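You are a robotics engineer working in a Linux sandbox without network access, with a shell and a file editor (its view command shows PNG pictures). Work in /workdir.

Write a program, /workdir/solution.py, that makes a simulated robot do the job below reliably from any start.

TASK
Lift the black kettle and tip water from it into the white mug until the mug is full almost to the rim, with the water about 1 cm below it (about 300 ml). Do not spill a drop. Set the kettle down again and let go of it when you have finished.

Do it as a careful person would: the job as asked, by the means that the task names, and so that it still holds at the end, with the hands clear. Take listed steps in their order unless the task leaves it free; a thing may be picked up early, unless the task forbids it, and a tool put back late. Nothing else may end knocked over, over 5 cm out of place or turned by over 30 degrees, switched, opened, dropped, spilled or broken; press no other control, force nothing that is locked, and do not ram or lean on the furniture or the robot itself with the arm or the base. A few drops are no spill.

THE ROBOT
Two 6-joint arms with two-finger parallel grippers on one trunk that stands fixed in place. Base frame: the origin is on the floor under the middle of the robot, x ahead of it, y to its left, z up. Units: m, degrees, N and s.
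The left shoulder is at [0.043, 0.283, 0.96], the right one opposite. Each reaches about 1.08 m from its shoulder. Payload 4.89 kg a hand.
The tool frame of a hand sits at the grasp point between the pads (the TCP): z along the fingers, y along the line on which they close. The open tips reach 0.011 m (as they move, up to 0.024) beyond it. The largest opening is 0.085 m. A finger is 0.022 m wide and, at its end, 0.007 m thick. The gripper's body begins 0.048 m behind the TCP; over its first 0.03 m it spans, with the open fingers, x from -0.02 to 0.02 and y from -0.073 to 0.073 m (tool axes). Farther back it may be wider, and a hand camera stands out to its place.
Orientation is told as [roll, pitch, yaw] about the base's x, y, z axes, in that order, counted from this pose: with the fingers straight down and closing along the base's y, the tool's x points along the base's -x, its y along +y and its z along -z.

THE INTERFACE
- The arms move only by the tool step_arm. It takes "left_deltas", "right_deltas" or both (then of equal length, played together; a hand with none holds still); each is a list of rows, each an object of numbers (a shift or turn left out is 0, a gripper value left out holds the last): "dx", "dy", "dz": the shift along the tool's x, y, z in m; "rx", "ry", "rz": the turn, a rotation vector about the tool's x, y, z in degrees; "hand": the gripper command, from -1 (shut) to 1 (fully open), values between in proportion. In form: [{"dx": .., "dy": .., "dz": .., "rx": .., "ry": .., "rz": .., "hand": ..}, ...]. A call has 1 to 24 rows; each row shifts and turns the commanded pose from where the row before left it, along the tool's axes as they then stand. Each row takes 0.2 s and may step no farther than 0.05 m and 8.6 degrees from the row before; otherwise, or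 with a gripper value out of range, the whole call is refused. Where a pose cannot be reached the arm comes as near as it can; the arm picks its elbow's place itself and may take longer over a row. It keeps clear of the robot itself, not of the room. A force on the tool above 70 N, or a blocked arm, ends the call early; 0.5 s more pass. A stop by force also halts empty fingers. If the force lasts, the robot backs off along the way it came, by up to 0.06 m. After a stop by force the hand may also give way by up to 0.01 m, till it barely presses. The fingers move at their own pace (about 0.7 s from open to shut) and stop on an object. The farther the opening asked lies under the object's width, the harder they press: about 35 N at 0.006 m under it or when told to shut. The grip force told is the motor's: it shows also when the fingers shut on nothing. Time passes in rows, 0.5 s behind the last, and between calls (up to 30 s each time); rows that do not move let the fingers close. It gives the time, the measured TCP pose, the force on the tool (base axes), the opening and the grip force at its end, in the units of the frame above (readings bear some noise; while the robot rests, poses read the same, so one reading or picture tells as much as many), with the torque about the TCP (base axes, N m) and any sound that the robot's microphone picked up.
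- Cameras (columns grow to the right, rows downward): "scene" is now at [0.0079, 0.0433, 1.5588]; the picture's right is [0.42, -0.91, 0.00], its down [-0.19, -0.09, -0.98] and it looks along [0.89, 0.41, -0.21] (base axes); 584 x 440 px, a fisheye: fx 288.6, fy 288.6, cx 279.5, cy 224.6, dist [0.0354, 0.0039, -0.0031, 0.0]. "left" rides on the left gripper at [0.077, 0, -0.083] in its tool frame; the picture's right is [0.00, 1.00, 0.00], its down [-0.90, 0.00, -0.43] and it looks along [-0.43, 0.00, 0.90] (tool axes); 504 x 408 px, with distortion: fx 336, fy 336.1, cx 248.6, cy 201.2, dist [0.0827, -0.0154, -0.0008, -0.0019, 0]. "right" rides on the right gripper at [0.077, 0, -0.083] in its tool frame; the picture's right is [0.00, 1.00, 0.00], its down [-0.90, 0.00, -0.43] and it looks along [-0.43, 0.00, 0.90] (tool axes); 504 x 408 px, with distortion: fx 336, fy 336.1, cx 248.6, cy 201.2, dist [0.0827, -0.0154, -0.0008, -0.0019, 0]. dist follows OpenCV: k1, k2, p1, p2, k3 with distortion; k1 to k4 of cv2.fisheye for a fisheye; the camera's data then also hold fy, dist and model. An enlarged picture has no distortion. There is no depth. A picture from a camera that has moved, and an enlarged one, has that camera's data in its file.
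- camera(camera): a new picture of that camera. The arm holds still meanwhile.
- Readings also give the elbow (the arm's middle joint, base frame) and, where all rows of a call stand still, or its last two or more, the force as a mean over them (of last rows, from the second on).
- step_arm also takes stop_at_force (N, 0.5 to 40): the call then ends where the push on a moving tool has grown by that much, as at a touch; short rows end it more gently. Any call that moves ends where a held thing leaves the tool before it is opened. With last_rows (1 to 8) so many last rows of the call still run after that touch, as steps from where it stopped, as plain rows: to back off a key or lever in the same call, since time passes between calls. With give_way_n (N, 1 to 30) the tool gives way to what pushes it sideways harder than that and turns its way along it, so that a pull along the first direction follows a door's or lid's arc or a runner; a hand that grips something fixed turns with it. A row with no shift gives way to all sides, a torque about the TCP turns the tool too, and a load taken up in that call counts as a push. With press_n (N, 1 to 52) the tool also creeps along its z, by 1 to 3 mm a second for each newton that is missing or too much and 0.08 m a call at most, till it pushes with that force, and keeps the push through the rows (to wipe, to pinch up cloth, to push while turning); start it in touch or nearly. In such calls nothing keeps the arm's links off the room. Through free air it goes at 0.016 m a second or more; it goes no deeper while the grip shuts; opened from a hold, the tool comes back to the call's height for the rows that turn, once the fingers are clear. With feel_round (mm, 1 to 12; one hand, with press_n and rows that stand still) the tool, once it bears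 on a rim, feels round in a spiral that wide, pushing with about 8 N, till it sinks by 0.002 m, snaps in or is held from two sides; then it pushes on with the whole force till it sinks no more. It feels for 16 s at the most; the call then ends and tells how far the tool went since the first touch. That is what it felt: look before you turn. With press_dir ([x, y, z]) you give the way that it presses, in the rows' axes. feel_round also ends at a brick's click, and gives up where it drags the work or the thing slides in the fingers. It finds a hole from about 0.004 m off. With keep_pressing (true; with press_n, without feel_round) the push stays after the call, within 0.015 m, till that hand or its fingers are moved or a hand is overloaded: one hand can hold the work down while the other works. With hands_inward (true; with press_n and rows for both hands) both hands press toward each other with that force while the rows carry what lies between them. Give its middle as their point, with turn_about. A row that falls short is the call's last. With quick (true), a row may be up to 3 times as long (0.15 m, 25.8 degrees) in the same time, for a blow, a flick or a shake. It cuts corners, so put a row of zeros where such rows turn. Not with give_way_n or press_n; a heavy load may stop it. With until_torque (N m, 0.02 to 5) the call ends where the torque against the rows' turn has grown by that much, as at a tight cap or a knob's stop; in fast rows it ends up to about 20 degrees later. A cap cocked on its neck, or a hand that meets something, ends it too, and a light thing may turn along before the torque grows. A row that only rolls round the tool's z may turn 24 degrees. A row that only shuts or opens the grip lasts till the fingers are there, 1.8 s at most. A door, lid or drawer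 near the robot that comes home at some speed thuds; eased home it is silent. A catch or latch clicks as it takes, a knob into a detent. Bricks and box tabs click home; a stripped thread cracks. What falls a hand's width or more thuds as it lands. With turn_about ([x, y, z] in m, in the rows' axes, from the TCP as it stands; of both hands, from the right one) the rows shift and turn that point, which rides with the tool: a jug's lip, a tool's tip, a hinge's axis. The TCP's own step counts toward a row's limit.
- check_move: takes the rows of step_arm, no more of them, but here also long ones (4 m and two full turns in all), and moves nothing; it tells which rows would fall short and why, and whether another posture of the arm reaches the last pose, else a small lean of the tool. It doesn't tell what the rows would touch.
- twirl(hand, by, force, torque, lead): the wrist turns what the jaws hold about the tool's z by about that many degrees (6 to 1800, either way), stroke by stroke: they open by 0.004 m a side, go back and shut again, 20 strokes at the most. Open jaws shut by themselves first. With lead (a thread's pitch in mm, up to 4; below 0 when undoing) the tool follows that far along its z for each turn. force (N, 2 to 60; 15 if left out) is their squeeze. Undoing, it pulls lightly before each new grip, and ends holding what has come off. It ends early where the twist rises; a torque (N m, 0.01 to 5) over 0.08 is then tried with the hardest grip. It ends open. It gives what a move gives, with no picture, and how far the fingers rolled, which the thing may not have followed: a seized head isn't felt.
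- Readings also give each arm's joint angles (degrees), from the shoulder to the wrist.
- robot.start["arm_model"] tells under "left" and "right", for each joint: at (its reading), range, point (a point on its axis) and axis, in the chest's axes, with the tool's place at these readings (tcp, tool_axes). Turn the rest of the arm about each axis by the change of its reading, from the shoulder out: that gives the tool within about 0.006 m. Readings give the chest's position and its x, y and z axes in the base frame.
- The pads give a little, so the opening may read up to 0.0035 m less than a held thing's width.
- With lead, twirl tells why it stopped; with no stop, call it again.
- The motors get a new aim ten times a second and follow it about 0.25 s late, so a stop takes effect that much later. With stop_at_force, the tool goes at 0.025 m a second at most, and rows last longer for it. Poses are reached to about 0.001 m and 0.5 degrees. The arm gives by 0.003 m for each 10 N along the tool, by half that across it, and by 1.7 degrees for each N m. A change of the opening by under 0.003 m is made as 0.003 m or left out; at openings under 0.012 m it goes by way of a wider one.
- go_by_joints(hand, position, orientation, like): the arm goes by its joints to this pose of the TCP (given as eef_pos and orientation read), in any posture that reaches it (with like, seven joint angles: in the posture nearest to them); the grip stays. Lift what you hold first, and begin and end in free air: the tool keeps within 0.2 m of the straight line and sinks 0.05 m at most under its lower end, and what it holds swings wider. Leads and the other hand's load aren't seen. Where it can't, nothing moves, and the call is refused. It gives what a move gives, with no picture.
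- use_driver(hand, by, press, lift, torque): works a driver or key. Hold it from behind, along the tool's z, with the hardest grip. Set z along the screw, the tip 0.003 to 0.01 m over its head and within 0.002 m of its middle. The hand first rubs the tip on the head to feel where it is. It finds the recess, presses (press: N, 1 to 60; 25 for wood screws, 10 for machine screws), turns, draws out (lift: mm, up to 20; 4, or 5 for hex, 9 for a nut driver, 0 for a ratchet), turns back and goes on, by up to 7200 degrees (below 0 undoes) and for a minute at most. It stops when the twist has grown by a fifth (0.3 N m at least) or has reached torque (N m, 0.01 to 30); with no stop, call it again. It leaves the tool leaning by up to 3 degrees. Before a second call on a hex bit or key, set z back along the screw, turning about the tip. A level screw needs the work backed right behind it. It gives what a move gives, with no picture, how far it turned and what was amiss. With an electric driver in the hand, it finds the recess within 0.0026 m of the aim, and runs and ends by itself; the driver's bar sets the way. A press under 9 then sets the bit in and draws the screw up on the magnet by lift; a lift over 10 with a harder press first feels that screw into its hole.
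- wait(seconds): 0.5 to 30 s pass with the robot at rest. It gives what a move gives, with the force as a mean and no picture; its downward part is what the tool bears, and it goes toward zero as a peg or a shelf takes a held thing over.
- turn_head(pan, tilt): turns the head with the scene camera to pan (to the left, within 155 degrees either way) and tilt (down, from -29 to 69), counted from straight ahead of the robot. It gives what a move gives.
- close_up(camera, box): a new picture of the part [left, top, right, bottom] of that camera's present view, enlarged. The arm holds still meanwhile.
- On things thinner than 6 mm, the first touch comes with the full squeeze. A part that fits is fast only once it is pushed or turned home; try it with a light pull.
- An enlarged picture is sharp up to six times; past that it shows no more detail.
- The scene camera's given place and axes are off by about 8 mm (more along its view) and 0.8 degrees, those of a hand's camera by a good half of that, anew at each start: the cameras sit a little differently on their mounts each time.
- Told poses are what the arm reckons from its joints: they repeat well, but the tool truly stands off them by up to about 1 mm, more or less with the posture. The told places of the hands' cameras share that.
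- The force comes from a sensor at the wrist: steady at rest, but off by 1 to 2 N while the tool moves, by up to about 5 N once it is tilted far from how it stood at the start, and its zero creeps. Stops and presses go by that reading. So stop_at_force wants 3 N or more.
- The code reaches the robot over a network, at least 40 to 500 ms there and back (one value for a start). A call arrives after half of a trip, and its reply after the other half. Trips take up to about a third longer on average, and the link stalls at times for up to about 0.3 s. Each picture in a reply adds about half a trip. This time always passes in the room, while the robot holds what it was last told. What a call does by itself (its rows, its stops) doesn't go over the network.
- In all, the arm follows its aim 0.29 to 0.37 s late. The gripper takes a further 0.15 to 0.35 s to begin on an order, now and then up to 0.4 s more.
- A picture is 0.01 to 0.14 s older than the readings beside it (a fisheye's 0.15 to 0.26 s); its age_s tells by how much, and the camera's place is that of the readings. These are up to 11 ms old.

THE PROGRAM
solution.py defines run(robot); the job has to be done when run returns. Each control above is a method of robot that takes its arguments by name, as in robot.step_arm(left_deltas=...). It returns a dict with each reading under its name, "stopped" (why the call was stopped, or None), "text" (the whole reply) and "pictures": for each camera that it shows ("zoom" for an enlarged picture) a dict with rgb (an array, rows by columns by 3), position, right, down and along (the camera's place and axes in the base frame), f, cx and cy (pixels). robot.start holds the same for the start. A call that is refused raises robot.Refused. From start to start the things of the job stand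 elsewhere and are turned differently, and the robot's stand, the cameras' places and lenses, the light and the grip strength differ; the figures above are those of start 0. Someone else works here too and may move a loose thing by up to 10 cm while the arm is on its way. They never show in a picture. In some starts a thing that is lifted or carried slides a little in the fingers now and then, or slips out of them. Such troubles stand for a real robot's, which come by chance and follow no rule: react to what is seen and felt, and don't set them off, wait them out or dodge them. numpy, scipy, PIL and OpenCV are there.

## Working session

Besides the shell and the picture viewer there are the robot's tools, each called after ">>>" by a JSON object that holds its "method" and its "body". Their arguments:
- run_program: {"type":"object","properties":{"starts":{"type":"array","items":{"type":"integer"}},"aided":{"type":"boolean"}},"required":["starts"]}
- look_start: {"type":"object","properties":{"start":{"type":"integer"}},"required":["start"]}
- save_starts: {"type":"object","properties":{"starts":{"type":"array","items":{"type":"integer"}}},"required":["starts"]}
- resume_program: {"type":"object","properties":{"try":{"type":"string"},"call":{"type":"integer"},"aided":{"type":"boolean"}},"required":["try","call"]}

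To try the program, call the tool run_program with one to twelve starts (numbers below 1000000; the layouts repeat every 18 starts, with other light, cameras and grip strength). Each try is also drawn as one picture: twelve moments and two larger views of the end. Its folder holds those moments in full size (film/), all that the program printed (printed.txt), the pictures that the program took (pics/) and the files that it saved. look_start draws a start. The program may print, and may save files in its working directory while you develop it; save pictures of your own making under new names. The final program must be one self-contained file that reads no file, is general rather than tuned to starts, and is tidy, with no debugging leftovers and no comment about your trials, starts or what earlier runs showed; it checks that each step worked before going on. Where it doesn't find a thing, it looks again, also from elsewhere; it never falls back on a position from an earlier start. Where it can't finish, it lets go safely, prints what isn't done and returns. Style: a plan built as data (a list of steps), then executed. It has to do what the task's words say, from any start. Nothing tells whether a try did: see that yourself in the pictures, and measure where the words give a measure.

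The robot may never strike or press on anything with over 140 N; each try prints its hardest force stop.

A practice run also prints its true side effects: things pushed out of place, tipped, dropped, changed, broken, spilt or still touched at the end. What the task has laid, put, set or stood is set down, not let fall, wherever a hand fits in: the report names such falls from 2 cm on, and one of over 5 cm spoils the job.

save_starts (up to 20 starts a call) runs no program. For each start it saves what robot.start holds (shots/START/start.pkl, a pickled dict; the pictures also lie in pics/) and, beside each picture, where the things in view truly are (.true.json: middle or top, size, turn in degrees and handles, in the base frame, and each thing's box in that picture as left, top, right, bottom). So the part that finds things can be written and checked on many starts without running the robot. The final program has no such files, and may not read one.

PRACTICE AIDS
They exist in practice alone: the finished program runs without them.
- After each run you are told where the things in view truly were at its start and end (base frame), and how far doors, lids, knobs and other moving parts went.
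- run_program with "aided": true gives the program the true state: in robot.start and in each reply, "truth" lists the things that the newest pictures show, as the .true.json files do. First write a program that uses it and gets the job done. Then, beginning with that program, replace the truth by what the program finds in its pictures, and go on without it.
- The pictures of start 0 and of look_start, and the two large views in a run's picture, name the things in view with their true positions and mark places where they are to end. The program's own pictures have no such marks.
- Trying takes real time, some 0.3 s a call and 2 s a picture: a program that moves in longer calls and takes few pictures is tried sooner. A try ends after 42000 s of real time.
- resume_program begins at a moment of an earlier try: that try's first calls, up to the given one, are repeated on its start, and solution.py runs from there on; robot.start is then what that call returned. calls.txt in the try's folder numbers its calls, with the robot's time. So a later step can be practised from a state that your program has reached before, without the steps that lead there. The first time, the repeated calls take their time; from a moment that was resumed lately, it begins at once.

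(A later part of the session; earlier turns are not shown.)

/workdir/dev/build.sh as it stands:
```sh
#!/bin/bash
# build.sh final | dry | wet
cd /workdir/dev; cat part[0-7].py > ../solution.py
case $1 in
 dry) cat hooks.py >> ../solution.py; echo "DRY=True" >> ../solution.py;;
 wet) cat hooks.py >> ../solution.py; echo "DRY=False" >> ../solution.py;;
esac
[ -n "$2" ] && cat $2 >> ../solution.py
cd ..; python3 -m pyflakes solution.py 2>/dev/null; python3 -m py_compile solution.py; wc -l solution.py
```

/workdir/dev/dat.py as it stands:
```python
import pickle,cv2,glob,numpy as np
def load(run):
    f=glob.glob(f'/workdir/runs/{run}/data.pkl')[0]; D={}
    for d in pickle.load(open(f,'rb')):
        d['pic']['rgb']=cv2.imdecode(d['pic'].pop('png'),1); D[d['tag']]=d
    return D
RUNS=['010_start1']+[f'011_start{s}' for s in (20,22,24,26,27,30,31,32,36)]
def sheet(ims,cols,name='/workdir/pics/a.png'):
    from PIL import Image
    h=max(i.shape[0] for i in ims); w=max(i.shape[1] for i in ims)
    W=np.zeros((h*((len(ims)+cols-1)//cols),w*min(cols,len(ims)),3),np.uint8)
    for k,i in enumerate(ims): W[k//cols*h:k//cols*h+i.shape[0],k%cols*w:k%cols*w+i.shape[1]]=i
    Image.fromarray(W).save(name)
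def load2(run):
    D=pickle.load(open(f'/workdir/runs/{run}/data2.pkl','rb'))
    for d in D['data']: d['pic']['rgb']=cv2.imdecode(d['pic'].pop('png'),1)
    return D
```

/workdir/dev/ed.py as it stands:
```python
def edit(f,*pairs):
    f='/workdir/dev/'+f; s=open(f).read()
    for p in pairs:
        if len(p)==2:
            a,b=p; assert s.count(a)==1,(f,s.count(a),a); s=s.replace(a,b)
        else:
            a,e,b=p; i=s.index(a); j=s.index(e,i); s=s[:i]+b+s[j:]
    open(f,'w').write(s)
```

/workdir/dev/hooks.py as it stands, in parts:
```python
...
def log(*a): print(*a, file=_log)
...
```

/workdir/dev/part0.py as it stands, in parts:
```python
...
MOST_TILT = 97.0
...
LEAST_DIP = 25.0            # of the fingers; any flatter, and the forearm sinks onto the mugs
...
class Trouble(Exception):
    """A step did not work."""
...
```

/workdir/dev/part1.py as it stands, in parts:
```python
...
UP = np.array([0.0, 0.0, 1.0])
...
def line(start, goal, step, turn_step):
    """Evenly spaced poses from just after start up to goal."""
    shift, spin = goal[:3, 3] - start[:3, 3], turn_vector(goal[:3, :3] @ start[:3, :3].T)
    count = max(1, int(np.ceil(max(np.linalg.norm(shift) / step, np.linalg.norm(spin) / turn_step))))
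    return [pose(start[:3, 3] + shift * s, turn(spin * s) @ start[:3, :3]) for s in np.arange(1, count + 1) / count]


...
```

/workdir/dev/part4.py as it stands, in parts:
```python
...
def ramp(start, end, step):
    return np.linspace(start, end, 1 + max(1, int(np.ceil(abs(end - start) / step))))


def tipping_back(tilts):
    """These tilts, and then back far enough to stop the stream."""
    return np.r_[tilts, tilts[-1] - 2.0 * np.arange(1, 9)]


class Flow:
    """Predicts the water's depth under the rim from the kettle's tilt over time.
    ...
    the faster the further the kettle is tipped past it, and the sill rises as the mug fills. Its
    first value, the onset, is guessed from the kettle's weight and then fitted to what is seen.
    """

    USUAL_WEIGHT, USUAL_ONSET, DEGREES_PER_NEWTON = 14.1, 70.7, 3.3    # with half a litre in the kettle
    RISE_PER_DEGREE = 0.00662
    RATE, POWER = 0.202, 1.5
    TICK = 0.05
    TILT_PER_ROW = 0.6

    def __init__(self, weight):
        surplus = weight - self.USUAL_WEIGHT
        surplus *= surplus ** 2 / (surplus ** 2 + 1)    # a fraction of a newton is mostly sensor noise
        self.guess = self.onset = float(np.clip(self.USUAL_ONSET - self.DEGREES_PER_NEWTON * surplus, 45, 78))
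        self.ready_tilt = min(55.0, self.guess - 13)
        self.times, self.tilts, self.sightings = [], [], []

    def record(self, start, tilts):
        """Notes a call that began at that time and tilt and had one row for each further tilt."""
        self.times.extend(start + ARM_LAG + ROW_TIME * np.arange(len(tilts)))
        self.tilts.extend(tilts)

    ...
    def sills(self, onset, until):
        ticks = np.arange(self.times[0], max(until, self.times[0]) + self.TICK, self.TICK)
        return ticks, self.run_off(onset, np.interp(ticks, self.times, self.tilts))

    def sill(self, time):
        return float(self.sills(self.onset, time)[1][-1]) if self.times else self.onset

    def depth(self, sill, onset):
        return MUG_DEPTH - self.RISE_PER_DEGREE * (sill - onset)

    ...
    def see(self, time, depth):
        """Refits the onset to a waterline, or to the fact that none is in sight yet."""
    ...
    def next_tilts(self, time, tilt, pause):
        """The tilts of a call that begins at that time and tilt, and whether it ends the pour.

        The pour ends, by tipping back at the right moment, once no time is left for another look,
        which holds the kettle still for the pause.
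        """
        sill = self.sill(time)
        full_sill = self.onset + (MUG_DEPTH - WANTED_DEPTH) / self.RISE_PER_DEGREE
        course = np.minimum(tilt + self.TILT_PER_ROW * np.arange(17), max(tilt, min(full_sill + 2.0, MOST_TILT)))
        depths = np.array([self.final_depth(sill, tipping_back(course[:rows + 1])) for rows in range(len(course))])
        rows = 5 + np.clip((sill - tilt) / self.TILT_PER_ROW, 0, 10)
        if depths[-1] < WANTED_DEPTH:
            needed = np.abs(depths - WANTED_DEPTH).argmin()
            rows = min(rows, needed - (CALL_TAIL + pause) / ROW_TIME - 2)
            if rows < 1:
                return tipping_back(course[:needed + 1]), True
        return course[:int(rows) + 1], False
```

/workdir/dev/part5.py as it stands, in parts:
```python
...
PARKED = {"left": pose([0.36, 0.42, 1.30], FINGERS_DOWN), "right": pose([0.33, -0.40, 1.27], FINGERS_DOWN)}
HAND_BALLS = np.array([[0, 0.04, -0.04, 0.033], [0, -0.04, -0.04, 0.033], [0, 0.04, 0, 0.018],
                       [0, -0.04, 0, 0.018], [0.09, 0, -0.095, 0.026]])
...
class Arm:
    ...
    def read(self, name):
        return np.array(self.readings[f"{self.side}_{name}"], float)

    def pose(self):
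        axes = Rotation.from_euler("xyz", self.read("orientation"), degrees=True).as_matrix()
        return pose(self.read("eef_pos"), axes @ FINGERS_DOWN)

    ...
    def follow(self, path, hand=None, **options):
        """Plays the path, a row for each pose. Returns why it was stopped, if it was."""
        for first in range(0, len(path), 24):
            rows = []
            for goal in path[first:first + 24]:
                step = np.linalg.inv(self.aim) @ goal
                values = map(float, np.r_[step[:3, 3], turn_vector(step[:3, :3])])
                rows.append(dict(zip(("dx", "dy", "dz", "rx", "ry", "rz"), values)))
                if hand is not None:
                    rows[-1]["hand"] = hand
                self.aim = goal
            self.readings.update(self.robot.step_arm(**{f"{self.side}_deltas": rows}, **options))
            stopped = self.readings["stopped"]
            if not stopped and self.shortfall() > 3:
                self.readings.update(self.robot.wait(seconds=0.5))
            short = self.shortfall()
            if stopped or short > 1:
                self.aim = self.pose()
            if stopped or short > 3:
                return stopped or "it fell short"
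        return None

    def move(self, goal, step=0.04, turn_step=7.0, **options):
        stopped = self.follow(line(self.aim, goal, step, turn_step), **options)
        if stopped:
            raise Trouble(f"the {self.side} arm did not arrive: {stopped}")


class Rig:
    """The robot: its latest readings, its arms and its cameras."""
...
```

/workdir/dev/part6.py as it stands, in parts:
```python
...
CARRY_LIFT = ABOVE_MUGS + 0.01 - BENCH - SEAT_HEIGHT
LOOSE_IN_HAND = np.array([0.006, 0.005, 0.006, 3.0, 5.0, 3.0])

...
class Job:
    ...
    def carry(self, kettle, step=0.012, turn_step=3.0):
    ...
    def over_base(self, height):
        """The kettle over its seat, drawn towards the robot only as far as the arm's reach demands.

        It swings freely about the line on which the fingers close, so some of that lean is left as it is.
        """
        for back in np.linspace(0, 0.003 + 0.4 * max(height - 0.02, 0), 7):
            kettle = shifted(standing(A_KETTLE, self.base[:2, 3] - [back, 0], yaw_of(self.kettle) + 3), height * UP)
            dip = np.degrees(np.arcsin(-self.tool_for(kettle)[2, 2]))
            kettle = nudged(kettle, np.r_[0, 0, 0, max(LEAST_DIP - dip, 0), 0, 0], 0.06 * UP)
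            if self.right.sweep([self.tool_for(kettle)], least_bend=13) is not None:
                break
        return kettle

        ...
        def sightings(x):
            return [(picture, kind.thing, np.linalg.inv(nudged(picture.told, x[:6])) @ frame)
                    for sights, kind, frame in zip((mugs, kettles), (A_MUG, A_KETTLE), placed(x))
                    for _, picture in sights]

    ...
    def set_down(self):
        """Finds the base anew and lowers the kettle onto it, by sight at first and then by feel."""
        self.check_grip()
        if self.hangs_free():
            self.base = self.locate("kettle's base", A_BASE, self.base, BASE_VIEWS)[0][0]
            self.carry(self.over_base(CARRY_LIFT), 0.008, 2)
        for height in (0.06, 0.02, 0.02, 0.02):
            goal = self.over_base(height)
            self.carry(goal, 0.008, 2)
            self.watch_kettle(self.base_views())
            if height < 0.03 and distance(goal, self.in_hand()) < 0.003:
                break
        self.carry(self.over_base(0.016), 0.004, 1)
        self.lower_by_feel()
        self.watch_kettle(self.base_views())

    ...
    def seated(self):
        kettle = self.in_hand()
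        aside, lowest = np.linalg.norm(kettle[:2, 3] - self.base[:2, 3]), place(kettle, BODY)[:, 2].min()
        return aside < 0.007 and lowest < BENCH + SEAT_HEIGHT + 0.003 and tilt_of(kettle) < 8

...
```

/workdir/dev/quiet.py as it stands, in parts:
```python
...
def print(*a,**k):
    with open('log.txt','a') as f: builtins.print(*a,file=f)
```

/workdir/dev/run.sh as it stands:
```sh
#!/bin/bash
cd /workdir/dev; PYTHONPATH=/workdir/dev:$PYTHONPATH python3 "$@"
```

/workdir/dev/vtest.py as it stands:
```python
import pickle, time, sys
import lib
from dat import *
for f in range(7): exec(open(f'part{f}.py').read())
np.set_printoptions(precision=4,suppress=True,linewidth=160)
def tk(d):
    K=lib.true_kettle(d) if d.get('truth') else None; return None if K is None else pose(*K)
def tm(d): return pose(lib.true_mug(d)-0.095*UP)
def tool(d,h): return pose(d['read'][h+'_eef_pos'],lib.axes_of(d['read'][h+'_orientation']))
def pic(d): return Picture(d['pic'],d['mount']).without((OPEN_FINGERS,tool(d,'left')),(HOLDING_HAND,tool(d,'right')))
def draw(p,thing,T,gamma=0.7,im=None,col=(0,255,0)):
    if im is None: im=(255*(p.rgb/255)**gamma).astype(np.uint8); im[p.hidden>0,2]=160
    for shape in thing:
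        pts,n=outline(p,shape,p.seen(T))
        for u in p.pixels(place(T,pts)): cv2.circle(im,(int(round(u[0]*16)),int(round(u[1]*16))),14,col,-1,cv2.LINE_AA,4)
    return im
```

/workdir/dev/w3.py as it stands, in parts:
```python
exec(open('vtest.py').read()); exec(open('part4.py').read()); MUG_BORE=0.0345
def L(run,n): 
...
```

View /workdir/pics/a.png

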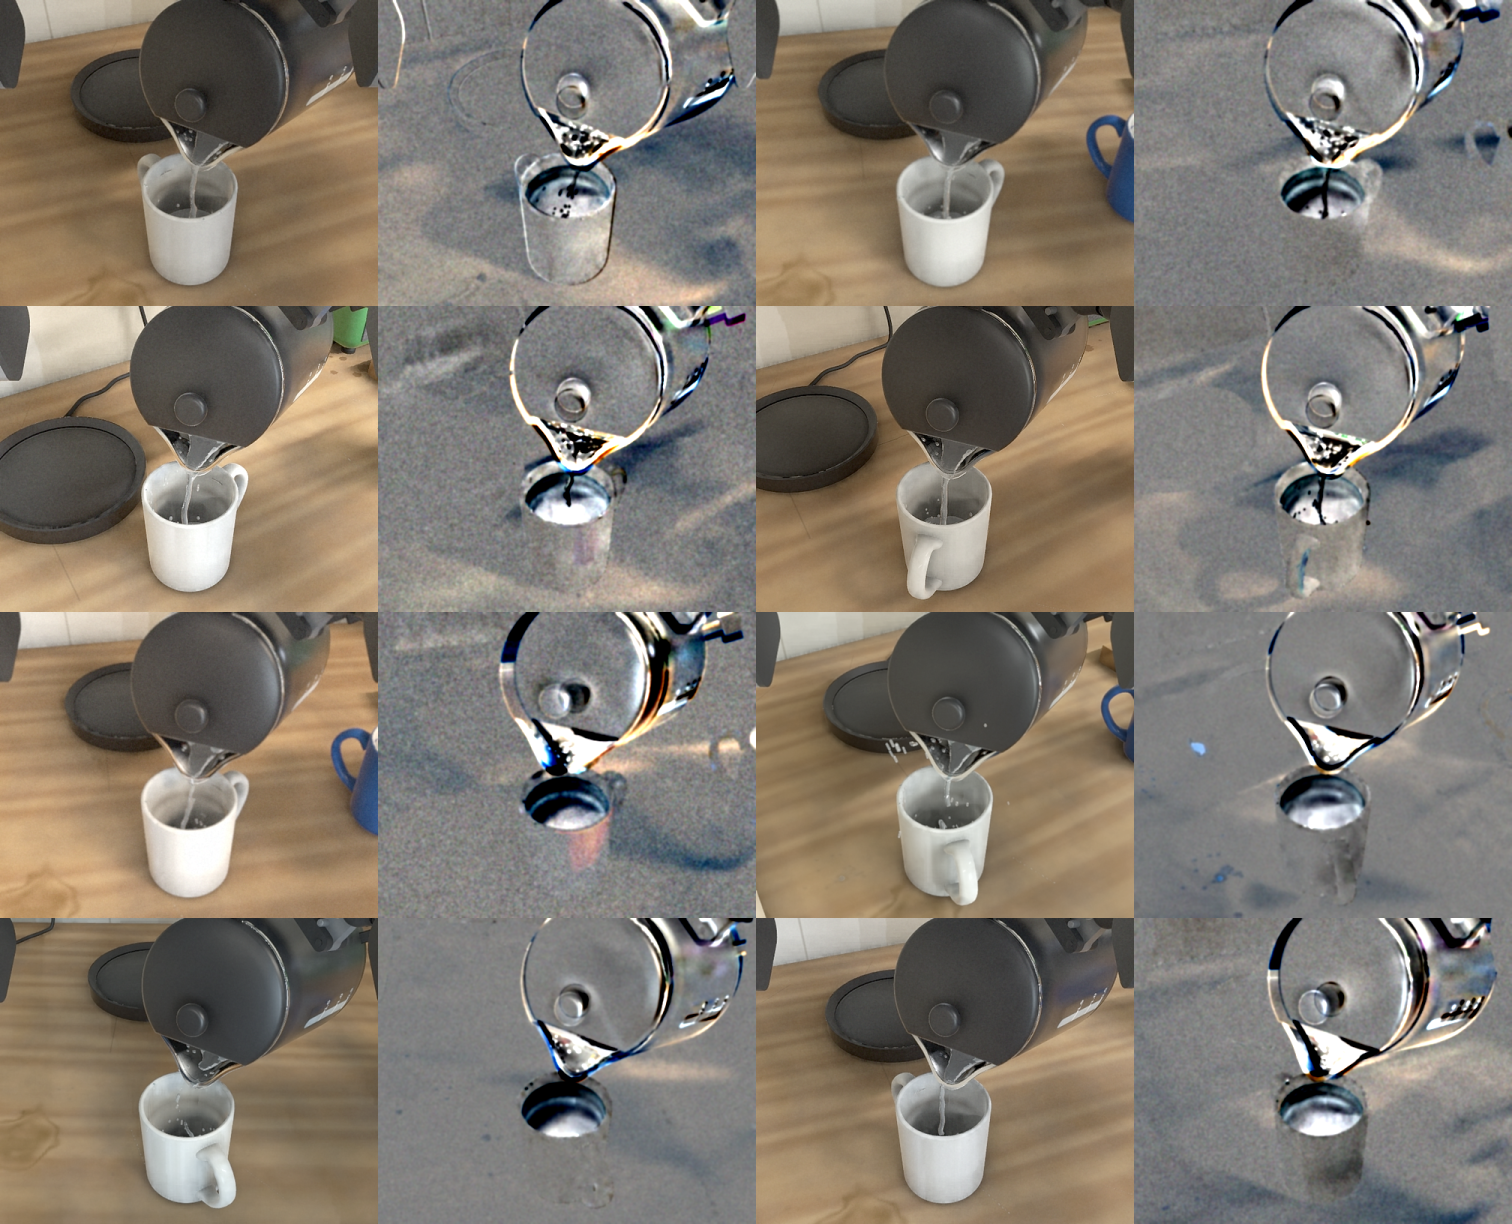

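```bash
cd /workdir/dev; cat > z4.py <<'E'
import re,glob,sys,numpy as np
for f in sorted(sum([glob.glob(f'../runs/{p}*/log.txt') for p in sys.argv[1:]],[])):
    L=open(f).read().split('\n')
    for i,l in enumerate(L):
        if l.startswith('   base ['):
            b=np.array(re.findall(r'-?\d+\.\d*',l),float)
            W=[x for x in L[:i] if x.startswith('   watch foot')][-2:]
            o=''
            for w in W:
                v=np.array(re.findall(r'-?\d+\.\d*',w)[:6],float); o+=' | d %5.1f %5.1f z %5.1f y%.0f t%4.1f r%4.1f'%(*(1000*(v[:2]-b)),1000*(v[2]-0.896),*v[3:6])
            print(f[8:-8],o, W[-1].split(' w ')[1][:12])
E
python3 z4.py 015 018 019 020
```

```text
015_start102  | d  -0.5  -2.0 z  18.3 y75 t 0.7 r 3.3 | d   7.5   1.5 z   2.3 y74 t-1.1 r 1.7 0.0273 30.4
015_start102  | d   0.4  -2.3 z  18.3 y74 t 1.1 r 3.9 | d   8.4   1.6 z   2.4 y73 t-1.2 r 1.7 0.0273 30.8
015_start102  | d   0.8  -2.4 z  17.7 y74 t 0.7 r 3.8 | d   7.9   1.5 z   2.9 y73 t-1.2 r 2.4 0.0273 31.0
015_start109  | d  -0.4  -0.5 z  19.2 y90 t 0.2 r 9.6 | d   6.2   2.6 z  10.4 y88 t-0.9 r 8.4 0.0323 23.4
015_start109  | d   9.2   0.0 z  16.0 y84 t 0.2 r13.4 | d   8.7   2.4 z  14.2 y85 t-0.6 r11.7 0.0328 22.3
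015_start112  | d   0.6  -0.1 z  19.1 y90 t 0.3 r 0.8 | d   1.7   1.7 z   0.7 y90 t-0.5 r 0.2 0.0281 27.8
015_start113  | d   1.4  -0.9 z  20.3 y90 t 0.1 r 0.1 | d   1.0   0.1 z  -0.3 y90 t-0.1 r-0.2 0.0243 41.7
015_start114  | d  -0.9   0.0 z  21.1 y90 t-0.1 r 1.0 | d   0.0   3.2 z   1.5 y90 t-1.0 r 0.4 0.0267 31.8
015_start115  | d   0.4  -0.3 z  20.7 y90 t 0.1 r 0.9 | d   1.7   2.9 z   0.6 y90 t-0.5 r 0.2 0.0268 31.8
015_start116  | d   0.0   2.8 z  20.6 y90 t-0.5 r 0.1 | d  -0.4   3.8 z   1.1 y90 t-0.8 r-0.2 0.0243 39.3
015_start117  | d  -0.9   0.2 z  20.5 y90 t-0.2 r 0.5 | d  -0.9   1.7 z   0.8 y90 t-0.6 r-0.1 0.0243 40.0
015_start120  | d  -1.7  -0.2 z  20.1 y90 t 0.2 r 3.5 | d   9.0   0.7 z   3.0 y73 t-1.0 r 2.2 0.0315 21.6
015_start120  | d   1.9  -1.0 z  19.1 y74 t 0.1 r 3.4 | d   3.0   1.9 z   2.6 y89 t-0.9 r 1.9 0.0324 22.1
018_start102  | d  -1.8  -2.5 z  19.9 y93 t 0.2 r 2.2 | d   2.4   0.3 z   1.8 y92 t-0.9 r 1.1 0.0273 30.9 
018_start109  | d  -3.8  -1.2 z  18.6 y93 t 0.4 r 2.9 | d   1.4   2.1 z   1.6 y92 t-0.6 r 1.5 0.0308 21.8 
018_start120  | d  -2.4   0.1 z  19.1 y93 t 0.1 r 2.2 | d   3.2   3.2 z   1.7 y91 t-1.0 r 1.2 0.0315 22.1 
018_start127  | d  -1.5  -0.2 z  20.3 y93 t 0.0 r 1.5 | d   1.5   2.6 z   1.2 y93 t-0.9 r 0.7 0.0248 41.3 
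018_start138  | d  -1.8  -0.5 z  19.2 y93 t 0.1 r 2.1 | d   2.8   1.8 z   1.4 y92 t-0.8 r 1.0 0.0341 20.4 
018_start145  | d  -3.8   0.4 z  20.3 y94 t 0.0 r 1.9 | d   0.6   4.0 z   1.1 y93 t-0.9 r 1.0 0.0252 35.3 
018_start156  | d  -3.5   1.0 z  20.3 y93 t 0.0 r 4.2 | d   4.0   6.1 z   3.7 y91 t-1.8 r 2.5 0.0314 22.8 
018_start156  | d  -3.9  -1.3 z  18.5 y93 t 0.6 r 4.4 | d   2.4   3.1 z   3.6 y92 t-1.2 r 2.6 0.0317 23.0 
018_start163  | d  -1.5   1.7 z  20.2 y93 t-0.3 r 2.3 | d   2.9   6.0 z   2.4 y92 t-1.4 r 1.1 0.0284 27.2 
019_start103  | d   1.2  -2.2 z  19.0 y97 t 0.5 r-0.0 | d   0.6  -0.2 z   0.2 y97 t-0.1 r-0.0 0.0268 20.9 
019_start114  | d  -0.1  -1.1 z  19.5 y97 t 0.2 r 0.5 | d  -1.5   1.5 z   0.7 y97 t-0.5 r-0.1 0.0265 31.8 
019_start121  | d  -1.0  -1.4 z  18.8 y96 t 0.7 r 0.4 | d  -0.3  -0.1 z   0.0 y96 t-0.0 r-0.1 0.0255 33.2 
020_start200  | d  -2.4   0.5 z  19.9 y93 t-0.1 r 3.1 | d   3.7   3.1 z   2.2 y92 t-1.3 r 1.8 0.0284 21.6 
020_start205  | d  -0.8  -2.2 z  20.4 y93 t 0.2 r 1.0 | d   0.6  -0.9 z   0.4 y93 t-0.2 r 0.4 0.0244 31.2 
020_start210  | d  -1.7  -1.4 z  18.8 y93 t 0.4 r 2.8 | d   5.9   3.2 z   1.8 y91 t-1.2 r 1.1 0.0262 23.8 
020_start217  | d  -5.5   0.6 z  20.9 y94 t 0.1 r 3.9 | d   5.4   5.4 z   2.0 y92 t-1.3 r 1.4 0.026 23.8 d
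020_start217  | d  -3.2  -2.3 z  18.9 y93 t 0.9 r 4.3 | d   2.3   2.0 z   2.6 y92 t-0.8 r 2.3 0.0264 24.1 
```

```bash
cd /workdir/dev; cat > e.py <<'E'
from ed import edit
edit('part6.py',
("max(LEAST_DIP - dip, 0), 0, 0], 0.06 * UP)","max(LEAST_DIP - dip, 0), 0, 0], 0.09 * UP)"),
("""        self.carry(self.over_base(0.016), 0.004, 1)
""","""        self.carry(self.over_base(0.016) @ pose([-SWING_AT_TOUCH, 0, 0]), 0.004, 1)
"""),
("aside < 0.007","aside < 0.008"),
("LOOSE_IN_HAND = np","SWING_AT_TOUCH = 0.002    # of the kettle's foot towards the spout, as the base takes the weight\nLOOSE_IN_HAND = np"))
edit('part5.py',
("""        stopped = self.follow(line(self.aim, goal, step, turn_step), **options)
        if stopped:
            raise Trouble(f"the {self.side} arm did not arrive: {stopped}")
""","""        stopped = self.follow(line(self.aim, goal, step, turn_step), **options)
        if stopped == FELL_SHORT:
            stopped = self.follow(line(self.aim, goal, step, turn_step), **options)
        if stopped:
            raise Trouble(f"the {self.side} arm did not arrive: {stopped}")
"""),
('return stopped or "it fell short"','return stopped or FELL_SHORT'),
("HAND_BALLS = np.array","FELL_SHORT = \"it fell short\"\nHAND_BALLS = np.array"))
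edit('part4.py',
("    TILT_PER_ROW = 0.6\n","    TILT_PER_ROW, OPENING_TILT_PER_ROW = 0.6, 1.0    # a trickle spatters, so the stream is opened briskly\n"),
("""        course = np.minimum(tilt + self.TILT_PER_ROW * np.arange(17), max(tilt, min(full_sill + 2.0, MOST_TILT)))
""","""        counts = np.arange(17)
        course = np.minimum(tilt + self.OPENING_TILT_PER_ROW * counts, max(tilt, sill) + self.TILT_PER_ROW * counts)
        course = np.minimum(course, max(tilt, min(full_sill + 2.0, MOST_TILT)))
"""),
("for rows in range(len(course))])\n        rows = 5 + np.clip((sill - tilt) / self.TILT_PER_ROW, 0, 10)","for rows in counts])\n        rows = 5.5 + np.clip((sill - tilt) / self.OPENING_TILT_PER_ROW, 0, 10)"))
E
python3 e.py; ./build.sh wet; ls *.py; grep -l next_tilts *.py
```

```text
1268 solution.py
base.py
cal.py
dat.py
e.py
e1.py
e2.py
e3.py
e4.py
e5.py
e6.py
e7.py
ed.py
faults.py
hooks.py
k1.py
k2.py
lib.py
m1.py
p1.py
part0.py
part1.py
part2.py
part3.py
part4.py
part5.py
part6.py
part7.py
plan.py
quiet.py
show.py
sm.py
v1.py
v2.py
v3.py
v4.py
v5.py
v6.py
v7.py
v8.py
vtest.py
w1.py
w2.py
w3.py
w4.py
w5.py
w6.py
w7.py
w8.py
w9.py
z1.py
z2.py
z3.py
z4.py
part4.py
part6.py
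```

```bash
cd /workdir/dev; cat > z5.py <<'E'
exec(open('vtest.py').read())
rng=np.random.default_rng(1)
def sim(onset,weight,lat,rate=1,rise=1,verbose=False):
    f=Flow(weight); T=Flow(weight); T.RATE*=rate; T.RISE_PER_DEGREE*=rise
    t=0; tilt=f.ready_tilt; maxd=0
    def tip(tilts):
        nonlocal t,tilt
        b=t; f.record(b,tilts); T.record(b,tilts); t=b+0.2*(len(tilts)-1)+0.5; tilt=tilts[-1]; return b
    def true(time): return T.depth(T.sills(onset,time)[1][-1],onset)
    for k in range(3):
        tip(ramp(tilt,max(tilt,f.sill(t)-5),1.5)); pause,last=0.5,False
        while not last:
            ended=t; p=lat*(1+0.3*rng.random())+(0.3 if rng.random()<0.1 else 0)
            d=true(ended+0.35*p-0.05)+rng.normal()*0.0008
            f.see(ended+0.35*pause-0.05,d if d<0.074 else None)
            tilts,last=f.next_tilts(ended+pause,tilt,pause)
            if tilt>MOST_TILT-0.1: tilts,last=tipping_back(tilts[:1]),True
            if verbose: print(round(d,4),np.round(tilts,1))
            t+=p; pause=tip(tilts)-ended
        t+=1.5; d=true(t); f.sightings.clear(); f.see(t,d)
        if d<0.0135: break
    tk,s=T.sills(onset,t); over=(np.interp(tk,T.times,T.tilts)-s).max()
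    return d*1000,k,over
sim(70.9,14.1,0.9,verbose=True)
for onset,w in((70.9,14.1),(69.5,14.1),(72,14.1),(68,14.3),(66,15.5),(60,17),(52,19.5),(75,13),(77,12.5)):
    for lat in(0.35,0.7,1.3):
        r=np.array([sim(onset,w,lat,1+0.15*rng.normal(),1+0.04*rng.normal()) for _ in range(12)])
        print(onset,w,lat,'depth %.1f..%.1f'%(r[:,0].min(),r[:,0].max()),'topups',r[:,1].sum(),'over %.1f'%r[:,2].max())
E
./run.sh z5.py
```

```text
0.0903 [65.7 66.7 67.7 68.7 69.7 70.7 71.7 72.7 73.7 74.7 75.7]
0.0801 [75.7 76.3 76.9 77.5 78.1 78.7]
0.0601 [78.7 79.3 79.9 80.5 81.1 81.7]
0.041 [81.7 82.3 82.9 83.5 84.1 84.7]
0.0208 [84.7 84.9 84.9 84.9 84.9 82.9 80.9 78.9 76.9 74.9 72.9 70.9 68.9]
70.9 14.1 0.35 depth 8.3..11.9 topups 0.0 over 5.0
70.9 14.1 0.7 depth 8.6..12.3 topups 0.0 over 5.1
70.9 14.1 1.3 depth 8.1..12.0 topups 0.0 over 4.2
69.5 14.1 0.35 depth 8.9..13.4 topups 0.0 over 5.0
69.5 14.1 0.7 depth 9.8..13.0 topups 0.0 over 5.2
69.5 14.1 1.3 depth 7.7..12.7 topups 0.0 over 5.2
72 14.1 0.35 depth 7.9..12.5 topups 0.0 over 5.4
72 14.1 0.7 depth 8.0..12.3 topups 0.0 over 4.6
72 14.1 1.3 depth 8.7..11.7 topups 0.0 over 4.4
68 14.3 0.35 depth 10.0..11.8 topups 0.0 over 5.8
68 14.3 0.7 depth 8.4..12.1 topups 0.0 over 6.0
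68 14.3 1.3 depth 8.7..12.9 topups 0.0 over 6.2
66 15.5 0.35 depth 8.9..12.4 topups 0.0 over 5.2
66 15.5 0.7 depth 9.1..11.8 topups 0.0 over 5.4
66 15.5 1.3 depth 10.0..13.4 topups 0.0 over 5.6
60 17 0.35 depth 7.7..12.0 topups 0.0 over 5.7
60 17 0.7 depth 7.5..12.0 topups 0.0 over 5.6
60 17 1.3 depth 9.0..12.5 topups 0.0 over 5.5
52 19.5 0.35 depth 8.1..13.2 topups 0.0 over 5.5
52 19.5 0.7 depth 8.3..11.8 topups 0.0 over 5.1
52 19.5 1.3 depth 8.6..12.2 topups 0.0 over 5.3
75 13 0.35 depth 8.7..11.7 topups 0.0 over 5.3
75 13 0.7 depth 9.2..12.5 topups 0.0 over 4.4
75 13 1.3 depth 8.5..12.3 topups 0.0 over 4.5
77 12.5 0.35 depth 8.0..12.4 topups 0.0 over 4.9
77 12.5 0.7 depth 8.6..12.0 topups 0.0 over 4.6
77 12.5 1.3 depth 8.4..12.6 topups 0.0 over 4.3
```

>>> {"method": "run_program", "body": {"starts": [223,228,235,219,220,222,224,225,226,227,229,230]}}

```text
start 223: the program ran to its end; ended at 156 s after 95 calls; force stops 0; side effects: none; picture: runs/021_start223/film.png
truly, at the start (base frame, m): kettle middle [0.98, 0.027, 0.994], turned -90.0 degrees; mug middle [0.714, 0.131, 0.927], turned 165.0 degrees; microwave power dial middle [0.57, 0.347, 1.074], turned to 180.0 degrees (shut 0.0, open 180.0); microwave timer dial middle [0.57, 0.347, 0.977], turned to -0.0 degrees (shut 0.0, open 300.0)
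truly, at the end (base frame, m): kettle middle [0.979, 0.026, 0.994], turned -87.0 degrees; mug middle [0.714, 0.131, 0.927], turned 165.0 degrees; microwave power dial middle [0.57, 0.347, 1.074], turned to 180.0 degrees (shut 0.0, open 180.0); microwave timer dial middle [0.57, 0.347, 0.977], turned to -0.0 degrees (shut 0.0, open 300.0); microwave door middle [0.598, 0.576, 1.021], turned to 0.0 degrees (shut 0.0, open 100.0)
truly, parts that move: microwave power dial turns from 0 (shut) to 180 (open) degrees: 180 at the start, 180 to 180 on the way, 180 at the end; microwave timer dial turns from 0 (shut) to 300 (open) degrees: -0 at the start, -0 to -0 on the way, -0 at the end; microwave door turns from 0 (shut) to 100 (open) degrees: 0 at the start, 0 to 0 on the way, 0 at the end; microwave turntable turns from 0 (shut) to 90 (open) degrees: 0 at the start, 0 to 0 on the way, 0 at the end; kettle lid turns from 0 (shut) to 82 (open) degrees: -0 at the start, -0 to -0 on the way, -0 at the end; kettle switch turns from 0 (shut) to 14 (open) degrees: 0 at the start, 0 to 0 on the way, 0 at the end; worktop joint sample loose half slides from 0 (shut) to 6 (open) mm: -0 at the start, -0 to -0 on the way, -0 at the end
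Done: the water stands 13 mm under the rim.

start 228: the program ran to its end; ended at 165 s after 86 calls; force stops 0; side effects: none; picture: runs/021_start228/film.png
truly, at the start (base frame, m): kettle middle [1.03, 0.077, 0.994], turned -90.0 degrees; mug middle [0.688, 0.048, 0.927], turned -153.0 degrees; microwave power dial middle [0.62, 0.397, 1.074], turned to 180.0 degrees (shut 0.0, open 180.0); microwave timer dial middle [0.62, 0.397, 0.977], turned to -0.0 degrees (shut 0.0, open 300.0); microwave door middle [0.648, 0.626, 1.021], turned to 0.0 degrees (shut 0.0, open 100.0)
truly, at the end (base frame, m): kettle middle [1.034, 0.075, 0.994], turned -83.0 degrees; mug middle [0.688, 0.048, 0.927], turned -153.0 degrees; microwave power dial middle [0.62, 0.397, 1.074], turned to 180.0 degrees (shut 0.0, open 180.0); microwave timer dial middle [0.62, 0.397, 0.977], turned to -0.0 degrees (shut 0.0, open 300.0)
truly, parts that move: microwave power dial turns from 0 (shut) to 180 (open) degrees: 180 at the start, 180 to 180 on the way, 180 at the end; microwave timer dial turns from 0 (shut) to 300 (open) degrees: -0 at the start, -0 to -0 on the way, -0 at the end; microwave door turns from 0 (shut) to 100 (open) degrees: 0 at the start, 0 to 0 on the way, 0 at the end; kettle switch turns from 0 (shut) to 14 (open) degrees: 0 at the start, 0 to 0 on the way, 0 at the end; kettle lid turns from 0 (shut) to 82 (open) degrees: -0 at the start, -0 to -0 on the way, -0 at the end; microwave turntable turns from 0 (shut) to 90 (open) degrees: 0 at the start, 0 to 0 on the way, 0 at the end
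Could not fill the mug: row 9 steps farther than a row can; nothing moved
Could not choose a side to pour from: row 1 steps farther than a row can; nothing moved
Could not choose a side to pour from: the kettle did not arrive: it fell short
Could not choose a side to pour from: row 1 steps farther than a row can; nothing moved
Could not carry the kettle back: the kettle did not arrive: it fell short
Could not carry the kettle back: row 1 steps farther than a row can; nothing moved
Could not carry the kettle back: the kettle did not arrive: it fell short
Not done: fill the mug; carry the kettle back

start 235: the program ran to its end; ended at 166 s after 97 calls; force stops 0; side effects: none; picture: runs/021_start235/film.png
truly, at the start (base frame, m): kettle middle [1.03, 0.077, 0.994], turned -90.0 degrees; mug middle [0.792, 0.141, 0.927], turned 17.0 degrees; microwave power dial middle [0.62, 0.397, 1.074], turned to 180.0 degrees (shut 0.0, open 180.0)
truly, at the end (base frame, m): kettle middle [1.032, 0.074, 0.994], turned -83.0 degrees; mug middle [0.792, 0.141, 0.927], turned 17.0 degrees; microwave power dial middle [0.62, 0.397, 1.074], turned to 180.0 degrees (shut 0.0, open 180.0); microwave timer dial middle [0.62, 0.397, 0.977], turned to -0.0 degrees (shut 0.0, open 300.0)
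truly, parts that move: microwave power dial turns from 0 (shut) to 180 (open) degrees: 180 at the start, 180 to 180 on the way, 180 at the end; microwave timer dial turns from 0 (shut) to 300 (open) degrees: -0 at the start, -0 to -0 on the way, -0 at the end; microwave door turns from 0 (shut) to 100 (open) degrees: 0 at the start, 0 to 0 on the way, 0 at the end; kettle lid turns from 0 (shut) to 82 (open) degrees: -0 at the start, -0 to -0 on the way, -0 at the end; kettle switch turns from 0 (shut) to 14 (open) degrees: 0 at the start, 0 to 0 on the way, 0 at the end
Done: the water stands 10 mm under the rim.

start 219: the program ran to its end; ended at 211 s after 123 calls; force stops 0; side effects: none; picture: runs/021_start219/film.png
truly, at the start (base frame, m): kettle middle [0.98, 0.027, 0.994], turned -90.0 degrees; mug middle [0.695, -0.036, 0.927], turned -12.0 degrees; microwave power dial middle [0.57, 0.347, 1.074], turned to 180.0 degrees (shut 0.0, open 180.0); microwave timer dial middle [0.57, 0.347, 0.977], turned to -0.0 degrees (shut 0.0, open 300.0)
truly, at the end (base frame, m): kettle middle [0.982, 0.026, 0.994], turned -85.0 degrees; mug middle [0.695, -0.036, 0.927], turned -11.0 degrees; microwave power dial middle [0.57, 0.347, 1.074], turned to 180.0 degrees (shut 0.0, open 180.0); microwave timer dial middle [0.57, 0.347, 0.977], turned to -0.0 degrees (shut 0.0, open 300.0); microwave door middle [0.598, 0.576, 1.021], turned to 0.0 degrees (shut 0.0, open 100.0)
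truly, parts that move: microwave power dial turns from 0 (shut) to 180 (open) degrees: 180 at the start, 180 to 180 on the way, 180 at the end; microwave timer dial turns from 0 (shut) to 300 (open) degrees: -0 at the start, -0 to -0 on the way, -0 at the end; microwave door turns from 0 (shut) to 100 (open) degrees: 0 at the start, 0 to 0 on the way, 0 at the end; kettle switch turns from 0 (shut) to 14 (open) degrees: 0 at the start, 0 to 0 on the way, 0 at the end; kettle lid turns from 0 (shut) to 82 (open) degrees: -0 at the start, -0 to -0 on the way, -0 at the end; microwave turntable turns from 0 (shut) to 90 (open) degrees: 0 at the start, 0 to 0 on the way, 0 at the end
Could not aim the spout: the kettle did not arrive: it fell short
Done: the water stands 10 mm under the rim.

start 220: the program ran to its end; ended at 157 s after 99 calls; force stops 0; side effects: none; picture: runs/021_start220/film.png
truly, at the start (base frame, m): kettle middle [0.98, 0.027, 0.994], turned -90.0 degrees; mug middle [0.671, 0.091, 0.927], turned 48.0 degrees; microwave power dial middle [0.57, 0.347, 1.074], turned to 180.0 degrees (shut 0.0, open 180.0); microwave timer dial middle [0.57, 0.347, 0.977], turned to -0.0 degrees (shut 0.0, open 300.0); microwave door middle [0.598, 0.576, 1.021], turned to 0.0 degrees (shut 0.0, open 100.0); mug middle [0.72, -0.237, 0.927], turned 80.0 degrees; mug middle [0.76, -0.107, 0.927], turned 40.0 degrees
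truly, at the end (base frame, m): kettle middle [0.983, 0.027, 0.994], turned -84.0 degrees; mug middle [0.671, 0.091, 0.927], turned 48.0 degrees; microwave power dial middle [0.57, 0.347, 1.074], turned to 180.0 degrees (shut 0.0, open 180.0); microwave timer dial middle [0.57, 0.347, 0.977], turned to -0.0 degrees (shut 0.0, open 300.0); microwave door middle [0.598, 0.576, 1.021], turned to 0.0 degrees (shut 0.0, open 100.0)
truly, parts that move: microwave power dial turns from 0 (shut) to 180 (open) degrees: 180 at the start, 180 to 180 on the way, 180 at the end; microwave timer dial turns from 0 (shut) to 300 (open) degrees: -0 at the start, -0 to -0 on the way, -0 at the end; microwave door turns from 0 (shut) to 100 (open) degrees: 0 at the start, 0 to 0 on the way, 0 at the end; kettle lid turns from 0 (shut) to 82 (open) degrees: -0 at the start, -0 to -0 on the way, -0 at the end; kettle switch turns from 0 (shut) to 14 (open) degrees: 0 at the start, 0 to 0 on the way, 0 at the end; microwave turntable turns from 0 (shut) to 90 (open) degrees: 0 at the start, 0 to 0 on the way, 0 at the end; worktop joint sample loose half slides from 0 (shut) to 6 (open) mm: -0 at the start, -0 to -0 on the way, -0 at the end
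Done: the water stands 8 mm under the rim.

start 222: the program ran to its end; ended at 165 s after 97 calls; force stops 0; side effects: none; picture: runs/021_start222/film.png
truly, at the start (base frame, m): kettle middle [0.98, 0.027, 0.994], turned -90.0 degrees; mug middle [0.823, -0.024, 0.927], turned -74.0 degrees; microwave power dial middle [0.57, 0.347, 1.074], turned to 180.0 degrees (shut 0.0, open 180.0); microwave timer dial middle [0.57, 0.347, 0.977], turned to -0.0 degrees (shut 0.0, open 300.0)
truly, at the end (base frame, m): kettle middle [0.981, 0.026, 0.994], turned -87.0 degrees; mug middle [0.823, -0.024, 0.927], turned -74.0 degrees; microwave power dial middle [0.57, 0.347, 1.074], turned to 180.0 degrees (shut 0.0, open 180.0); microwave timer dial middle [0.57, 0.347, 0.977], turned to -0.0 degrees (shut 0.0, open 300.0); microwave door middle [0.598, 0.576, 1.021], turned to 0.0 degrees (shut 0.0, open 100.0)
truly, parts that move: microwave power dial turns from 0 (shut) to 180 (open) degrees: 180 at the start, 180 to 180 on the way, 180 at the end; microwave timer dial turns from 0 (shut) to 300 (open) degrees: -0 at the start, -0 to -0 on the way, -0 at the end; microwave door turns from 0 (shut) to 100 (open) degrees: 0 at the start, 0 to 0 on the way, 0 at the end; kettle lid turns from 0 (shut) to 82 (open) degrees: -0 at the start, -0 to -0 on the way, -0 at the end; kettle switch turns from 0 (shut) to 14 (open) degrees: 0 at the start, 0 to 0 on the way, 0 at the end; microwave turntable turns from 0 (shut) to 90 (open) degrees: 0 at the start, 0 to 0 on the way, 0 at the end
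Done: the water stands 10 mm under the rim.

start 224: the program ran to its end; ended at 196 s after 102 calls; force stops 0; side effects: none; picture: runs/021_start224/film.png
truly, at the start (base frame, m): kettle middle [0.98, 0.027, 0.994], turned -90.0 degrees; mug middle [0.651, 0.0, 0.927], turned -32.0 degrees; microwave power dial middle [0.57, 0.347, 1.074], turned to 180.0 degrees (shut 0.0, open 180.0); microwave timer dial middle [0.57, 0.347, 0.977], turned to -0.0 degrees (shut 0.0, open 300.0)
truly, at the end (base frame, m): kettle middle [0.98, 0.027, 0.994], turned -87.0 degrees; mug middle [0.651, 0.0, 0.927], turned -32.0 degrees; microwave power dial middle [0.57, 0.347, 1.074], turned to 180.0 degrees (shut 0.0, open 180.0); microwave timer dial middle [0.57, 0.347, 0.977], turned to -0.0 degrees (shut 0.0, open 300.0); microwave door middle [0.598, 0.576, 1.021], turned to 0.0 degrees (shut 0.0, open 100.0)
truly, parts that move: microwave power dial turns from 0 (shut) to 180 (open) degrees: 180 at the start, 180 to 180 on the way, 180 at the end; microwave timer dial turns from 0 (shut) to 300 (open) degrees: -0 at the start, -0 to -0 on the way, -0 at the end; microwave door turns from 0 (shut) to 100 (open) degrees: 0 at the start, 0 to 0 on the way, 0 at the end; kettle switch turns from 0 (shut) to 14 (open) degrees: 0 at the start, 0 to 0 on the way, 0 at the end; kettle lid turns from 0 (shut) to 82 (open) degrees: -0 at the start, -0 to -0 on the way, -0 at the end; microwave turntable turns from 0 (shut) to 90 (open) degrees: 0 at the start, 0 to 0 on the way, 0 at the end
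Done: the water stands 10 mm under the rim.

start 225: the program ran to its end; ended at 154 s after 97 calls; force stops 0; side effects: none; picture: runs/021_start225/film.png
truly, at the start (base frame, m): kettle middle [0.98, 0.077, 0.994], turned -90.0 degrees; mug middle [0.728, 0.058, 0.927], turned 133.0 degrees; microwave power dial middle [0.57, 0.397, 1.074], turned to 180.0 degrees (shut 0.0, open 180.0); microwave timer dial middle [0.57, 0.397, 0.977], turned to -0.0 degrees (shut 0.0, open 300.0); mug middle [0.677, -0.24, 0.927], turned 40.0 degrees; mug middle [0.636, -0.37, 0.927], turned 80.0 degrees
truly, at the end (base frame, m): kettle middle [0.98, 0.075, 0.994], turned -87.0 degrees; mug middle [0.728, 0.058, 0.927], turned 133.0 degrees; microwave power dial middle [0.57, 0.397, 1.074], turned to 180.0 degrees (shut 0.0, open 180.0); microwave timer dial middle [0.57, 0.397, 0.977], turned to -0.0 degrees (shut 0.0, open 300.0); microwave door middle [0.598, 0.626, 1.021], turned to 0.0 degrees (shut 0.0, open 100.0)
truly, parts that move: microwave power dial turns from 0 (shut) to 180 (open) degrees: 180 at the start, 180 to 180 on the way, 180 at the end; microwave timer dial turns from 0 (shut) to 300 (open) degrees: -0 at the start, -0 to -0 on the way, -0 at the end; microwave door turns from 0 (shut) to 100 (open) degrees: 0 at the start, 0 to 0 on the way, 0 at the end; kettle lid turns from 0 (shut) to 82 (open) degrees: -0 at the start, -0 to -0 on the way, -0 at the end; kettle switch turns from 0 (shut) to 14 (open) degrees: 0 at the start, 0 to 0 on the way, 0 at the end
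Done: the water stands 11 mm under the rim.

start 226: the program ran to its end; ended at 152 s after 99 calls; force stops 0; side effects: none; picture: runs/021_start226/film.png
truly, at the start (base frame, m): kettle middle [1.03, 0.027, 0.994], turned -90.0 degrees; mug middle [0.735, 0.071, 0.927], turned 121.0 degrees; microwave power dial middle [0.62, 0.347, 1.074], turned to 180.0 degrees (shut 0.0, open 180.0)
truly, at the end (base frame, m): kettle middle [1.034, 0.027, 0.994], turned -84.0 degrees; mug middle [0.735, 0.071, 0.927], turned 121.0 degrees; microwave power dial middle [0.62, 0.347, 1.074], turned to 180.0 degrees (shut 0.0, open 180.0); microwave timer dial middle [0.62, 0.347, 0.977], turned to -0.0 degrees (shut 0.0, open 300.0); microwave door middle [0.648, 0.576, 1.021], turned to 0.0 degrees (shut 0.0, open 100.0)
truly, parts that move: microwave power dial turns from 0 (shut) to 180 (open) degrees: 180 at the start, 180 to 180 on the way, 180 at the end; microwave timer dial turns from 0 (shut) to 300 (open) degrees: -0 at the start, -0 to -0 on the way, -0 at the end; microwave door turns from 0 (shut) to 100 (open) degrees: 0 at the start, 0 to 0 on the way, 0 at the end; kettle lid turns from 0 (shut) to 82 (open) degrees: -0 at the start, -0 to -0 on the way, -0 at the end; kettle switch turns from 0 (shut) to 14 (open) degrees: 0 at the start, 0 to 0 on the way, 0 at the end; microwave turntable turns from 0 (shut) to 90 (open) degrees: 0 at the start, 0 to 0 on the way, 0 at the end
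Done: the water stands 12 mm under the rim.

start 227: the program ran to its end; ended at 163 s after 97 calls; force stops 0; side effects: none; picture: runs/021_start227/film.png
truly, at the start (base frame, m): kettle middle [0.98, 0.027, 0.994], turned -90.0 degrees; mug middle [0.791, -0.007, 0.927], turned 60.0 degrees; microwave power dial middle [0.57, 0.347, 1.074], turned to 180.0 degrees (shut 0.0, open 180.0); microwave timer dial middle [0.57, 0.347, 0.977], turned to -0.0 degrees (shut 0.0, open 300.0); mug middle [0.706, -0.29, 0.927], turned 40.0 degrees
truly, at the end (base frame, m): kettle middle [0.982, 0.026, 0.994], turned -87.0 degrees; mug middle [0.791, -0.007, 0.927], turned 60.0 degrees; microwave power dial middle [0.57, 0.347, 1.074], turned to 180.0 degrees (shut 0.0, open 180.0); microwave timer dial middle [0.57, 0.347, 0.977], turned to -0.0 degrees (shut 0.0, open 300.0); microwave door middle [0.598, 0.576, 1.021], turned to 0.0 degrees (shut 0.0, open 100.0)
truly, parts that move: microwave power dial turns from 0 (shut) to 180 (open) degrees: 180 at the start, 180 to 180 on the way, 180 at the end; microwave timer dial turns from 0 (shut) to 300 (open) degrees: -0 at the start, -0 to -0 on the way, -0 at the end; microwave door turns from 0 (shut) to 100 (open) degrees: 0 at the start, 0 to 0 on the way, 0 at the end; kettle lid turns from 0 (shut) to 82 (open) degrees: -0 at the start, -0 to -0 on the way, -0 at the end; kettle switch turns from 0 (shut) to 14 (open) degrees: 0 at the start, 0 to 0 on the way, 0 at the end; microwave turntable turns from 0 (shut) to 90 (open) degrees: 0 at the start, 0 to 0 on the way, 0 at the end
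Done: the water stands 10 mm under the rim.

start 229: the program ran to its end; ended at 170 s after 95 calls; force stops 0; side effects: none; picture: runs/021_start229/film.png
truly, at the start (base frame, m): kettle middle [1.03, -0.023, 0.994], turned -90.0 degrees; mug middle [0.819, -0.048, 0.927], turned -156.0 degrees; microwave power dial middle [0.62, 0.296, 1.074], turned to 180.0 degrees (shut 0.0, open 180.0); microwave timer dial middle [0.62, 0.296, 0.977], turned to -0.0 degrees (shut 0.0, open 300.0)
truly, at the end (base frame, m): kettle middle [1.03, -0.024, 0.994], turned -86.0 degrees; mug middle [0.819, -0.048, 0.927], turned -156.0 degrees; microwave power dial middle [0.62, 0.296, 1.074], turned to 180.0 degrees (shut 0.0, open 180.0); microwave door middle [0.648, 0.526, 1.021], turned to 0.0 degrees (shut 0.0, open 100.0); microwave timer dial middle [0.62, 0.296, 0.977], turned to -0.0 degrees (shut 0.0, open 300.0)
truly, parts that move: microwave power dial turns from 0 (shut) to 180 (open) degrees: 180 at the start, 180 to 180 on the way, 180 at the end; microwave timer dial turns from 0 (shut) to 300 (open) degrees: -0 at the start, -0 to -0 on the way, -0 at the end; microwave door turns from 0 (shut) to 100 (open) degrees: 0 at the start, 0 to 0 on the way, 0 at the end; kettle lid turns from 0 (shut) to 82 (open) degrees: -0 at the start, -0 to -0 on the way, -0 at the end; kettle switch turns from 0 (shut) to 14 (open) degrees: 0 at the start, 0 to 0 on the way, 0 at the end; microwave turntable turns from 0 (shut) to 90 (open) degrees: 0 at the start, 0 to 0 on the way, 0 at the end; worktop joint sample loose half slides from 0 (shut) to 6 (open) mm: -0 at the start, -0 to -0 on the way, -0 at the end
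Done: the water stands 10 mm under the rim.

start 230: the program ran to its end; ended at 164 s after 106 calls; force stops 0; side effects: none; picture: runs/021_start230/film.png
truly, at the start (base frame, m): kettle middle [0.98, 0.077, 0.994], turned -90.0 degrees; mug middle [0.725, -0.074, 0.927], turned 157.0 degrees; microwave power dial middle [0.57, 0.397, 1.074], turned to 180.0 degrees (shut 0.0, open 180.0)
truly, at the end (base frame, m): kettle middle [0.981, 0.074, 0.994], turned -87.0 degrees; mug middle [0.725, -0.074, 0.927], turned 157.0 degrees; microwave power dial middle [0.57, 0.397, 1.074], turned to 180.0 degrees (shut 0.0, open 180.0); microwave timer dial middle [0.57, 0.397, 0.977], turned to -0.0 degrees (shut 0.0, open 300.0); microwave door middle [0.598, 0.626, 1.021], turned to 0.0 degrees (shut 0.0, open 100.0)
truly, parts that move: microwave power dial turns from 0 (shut) to 180 (open) degrees: 180 at the start, 180 to 180 on the way, 180 at the end; microwave timer dial turns from 0 (shut) to 300 (open) degrees: -0 at the start, -0 to -0 on the way, -0 at the end; microwave door turns from 0 (shut) to 100 (open) degrees: 0 at the start, 0 to 0 on the way, 0 at the end; kettle switch turns from 0 (shut) to 14 (open) degrees: 0 at the start, 0 to 0 on the way, 0 at the end; kettle lid turns from 0 (shut) to 82 (open) degrees: -0 at the start, -0 to -0 on the way, -0 at the end; microwave turntable turns from 0 (shut) to 90 (open) degrees: 0 at the start, 0 to 0 on the way, 0 at the end; lunch box lid turns from 0 (shut) to 105 (open) degrees: -0 at the start, -0 to -0 on the way, -0 at the end
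Done: the water stands 8 mm under the rim.
```

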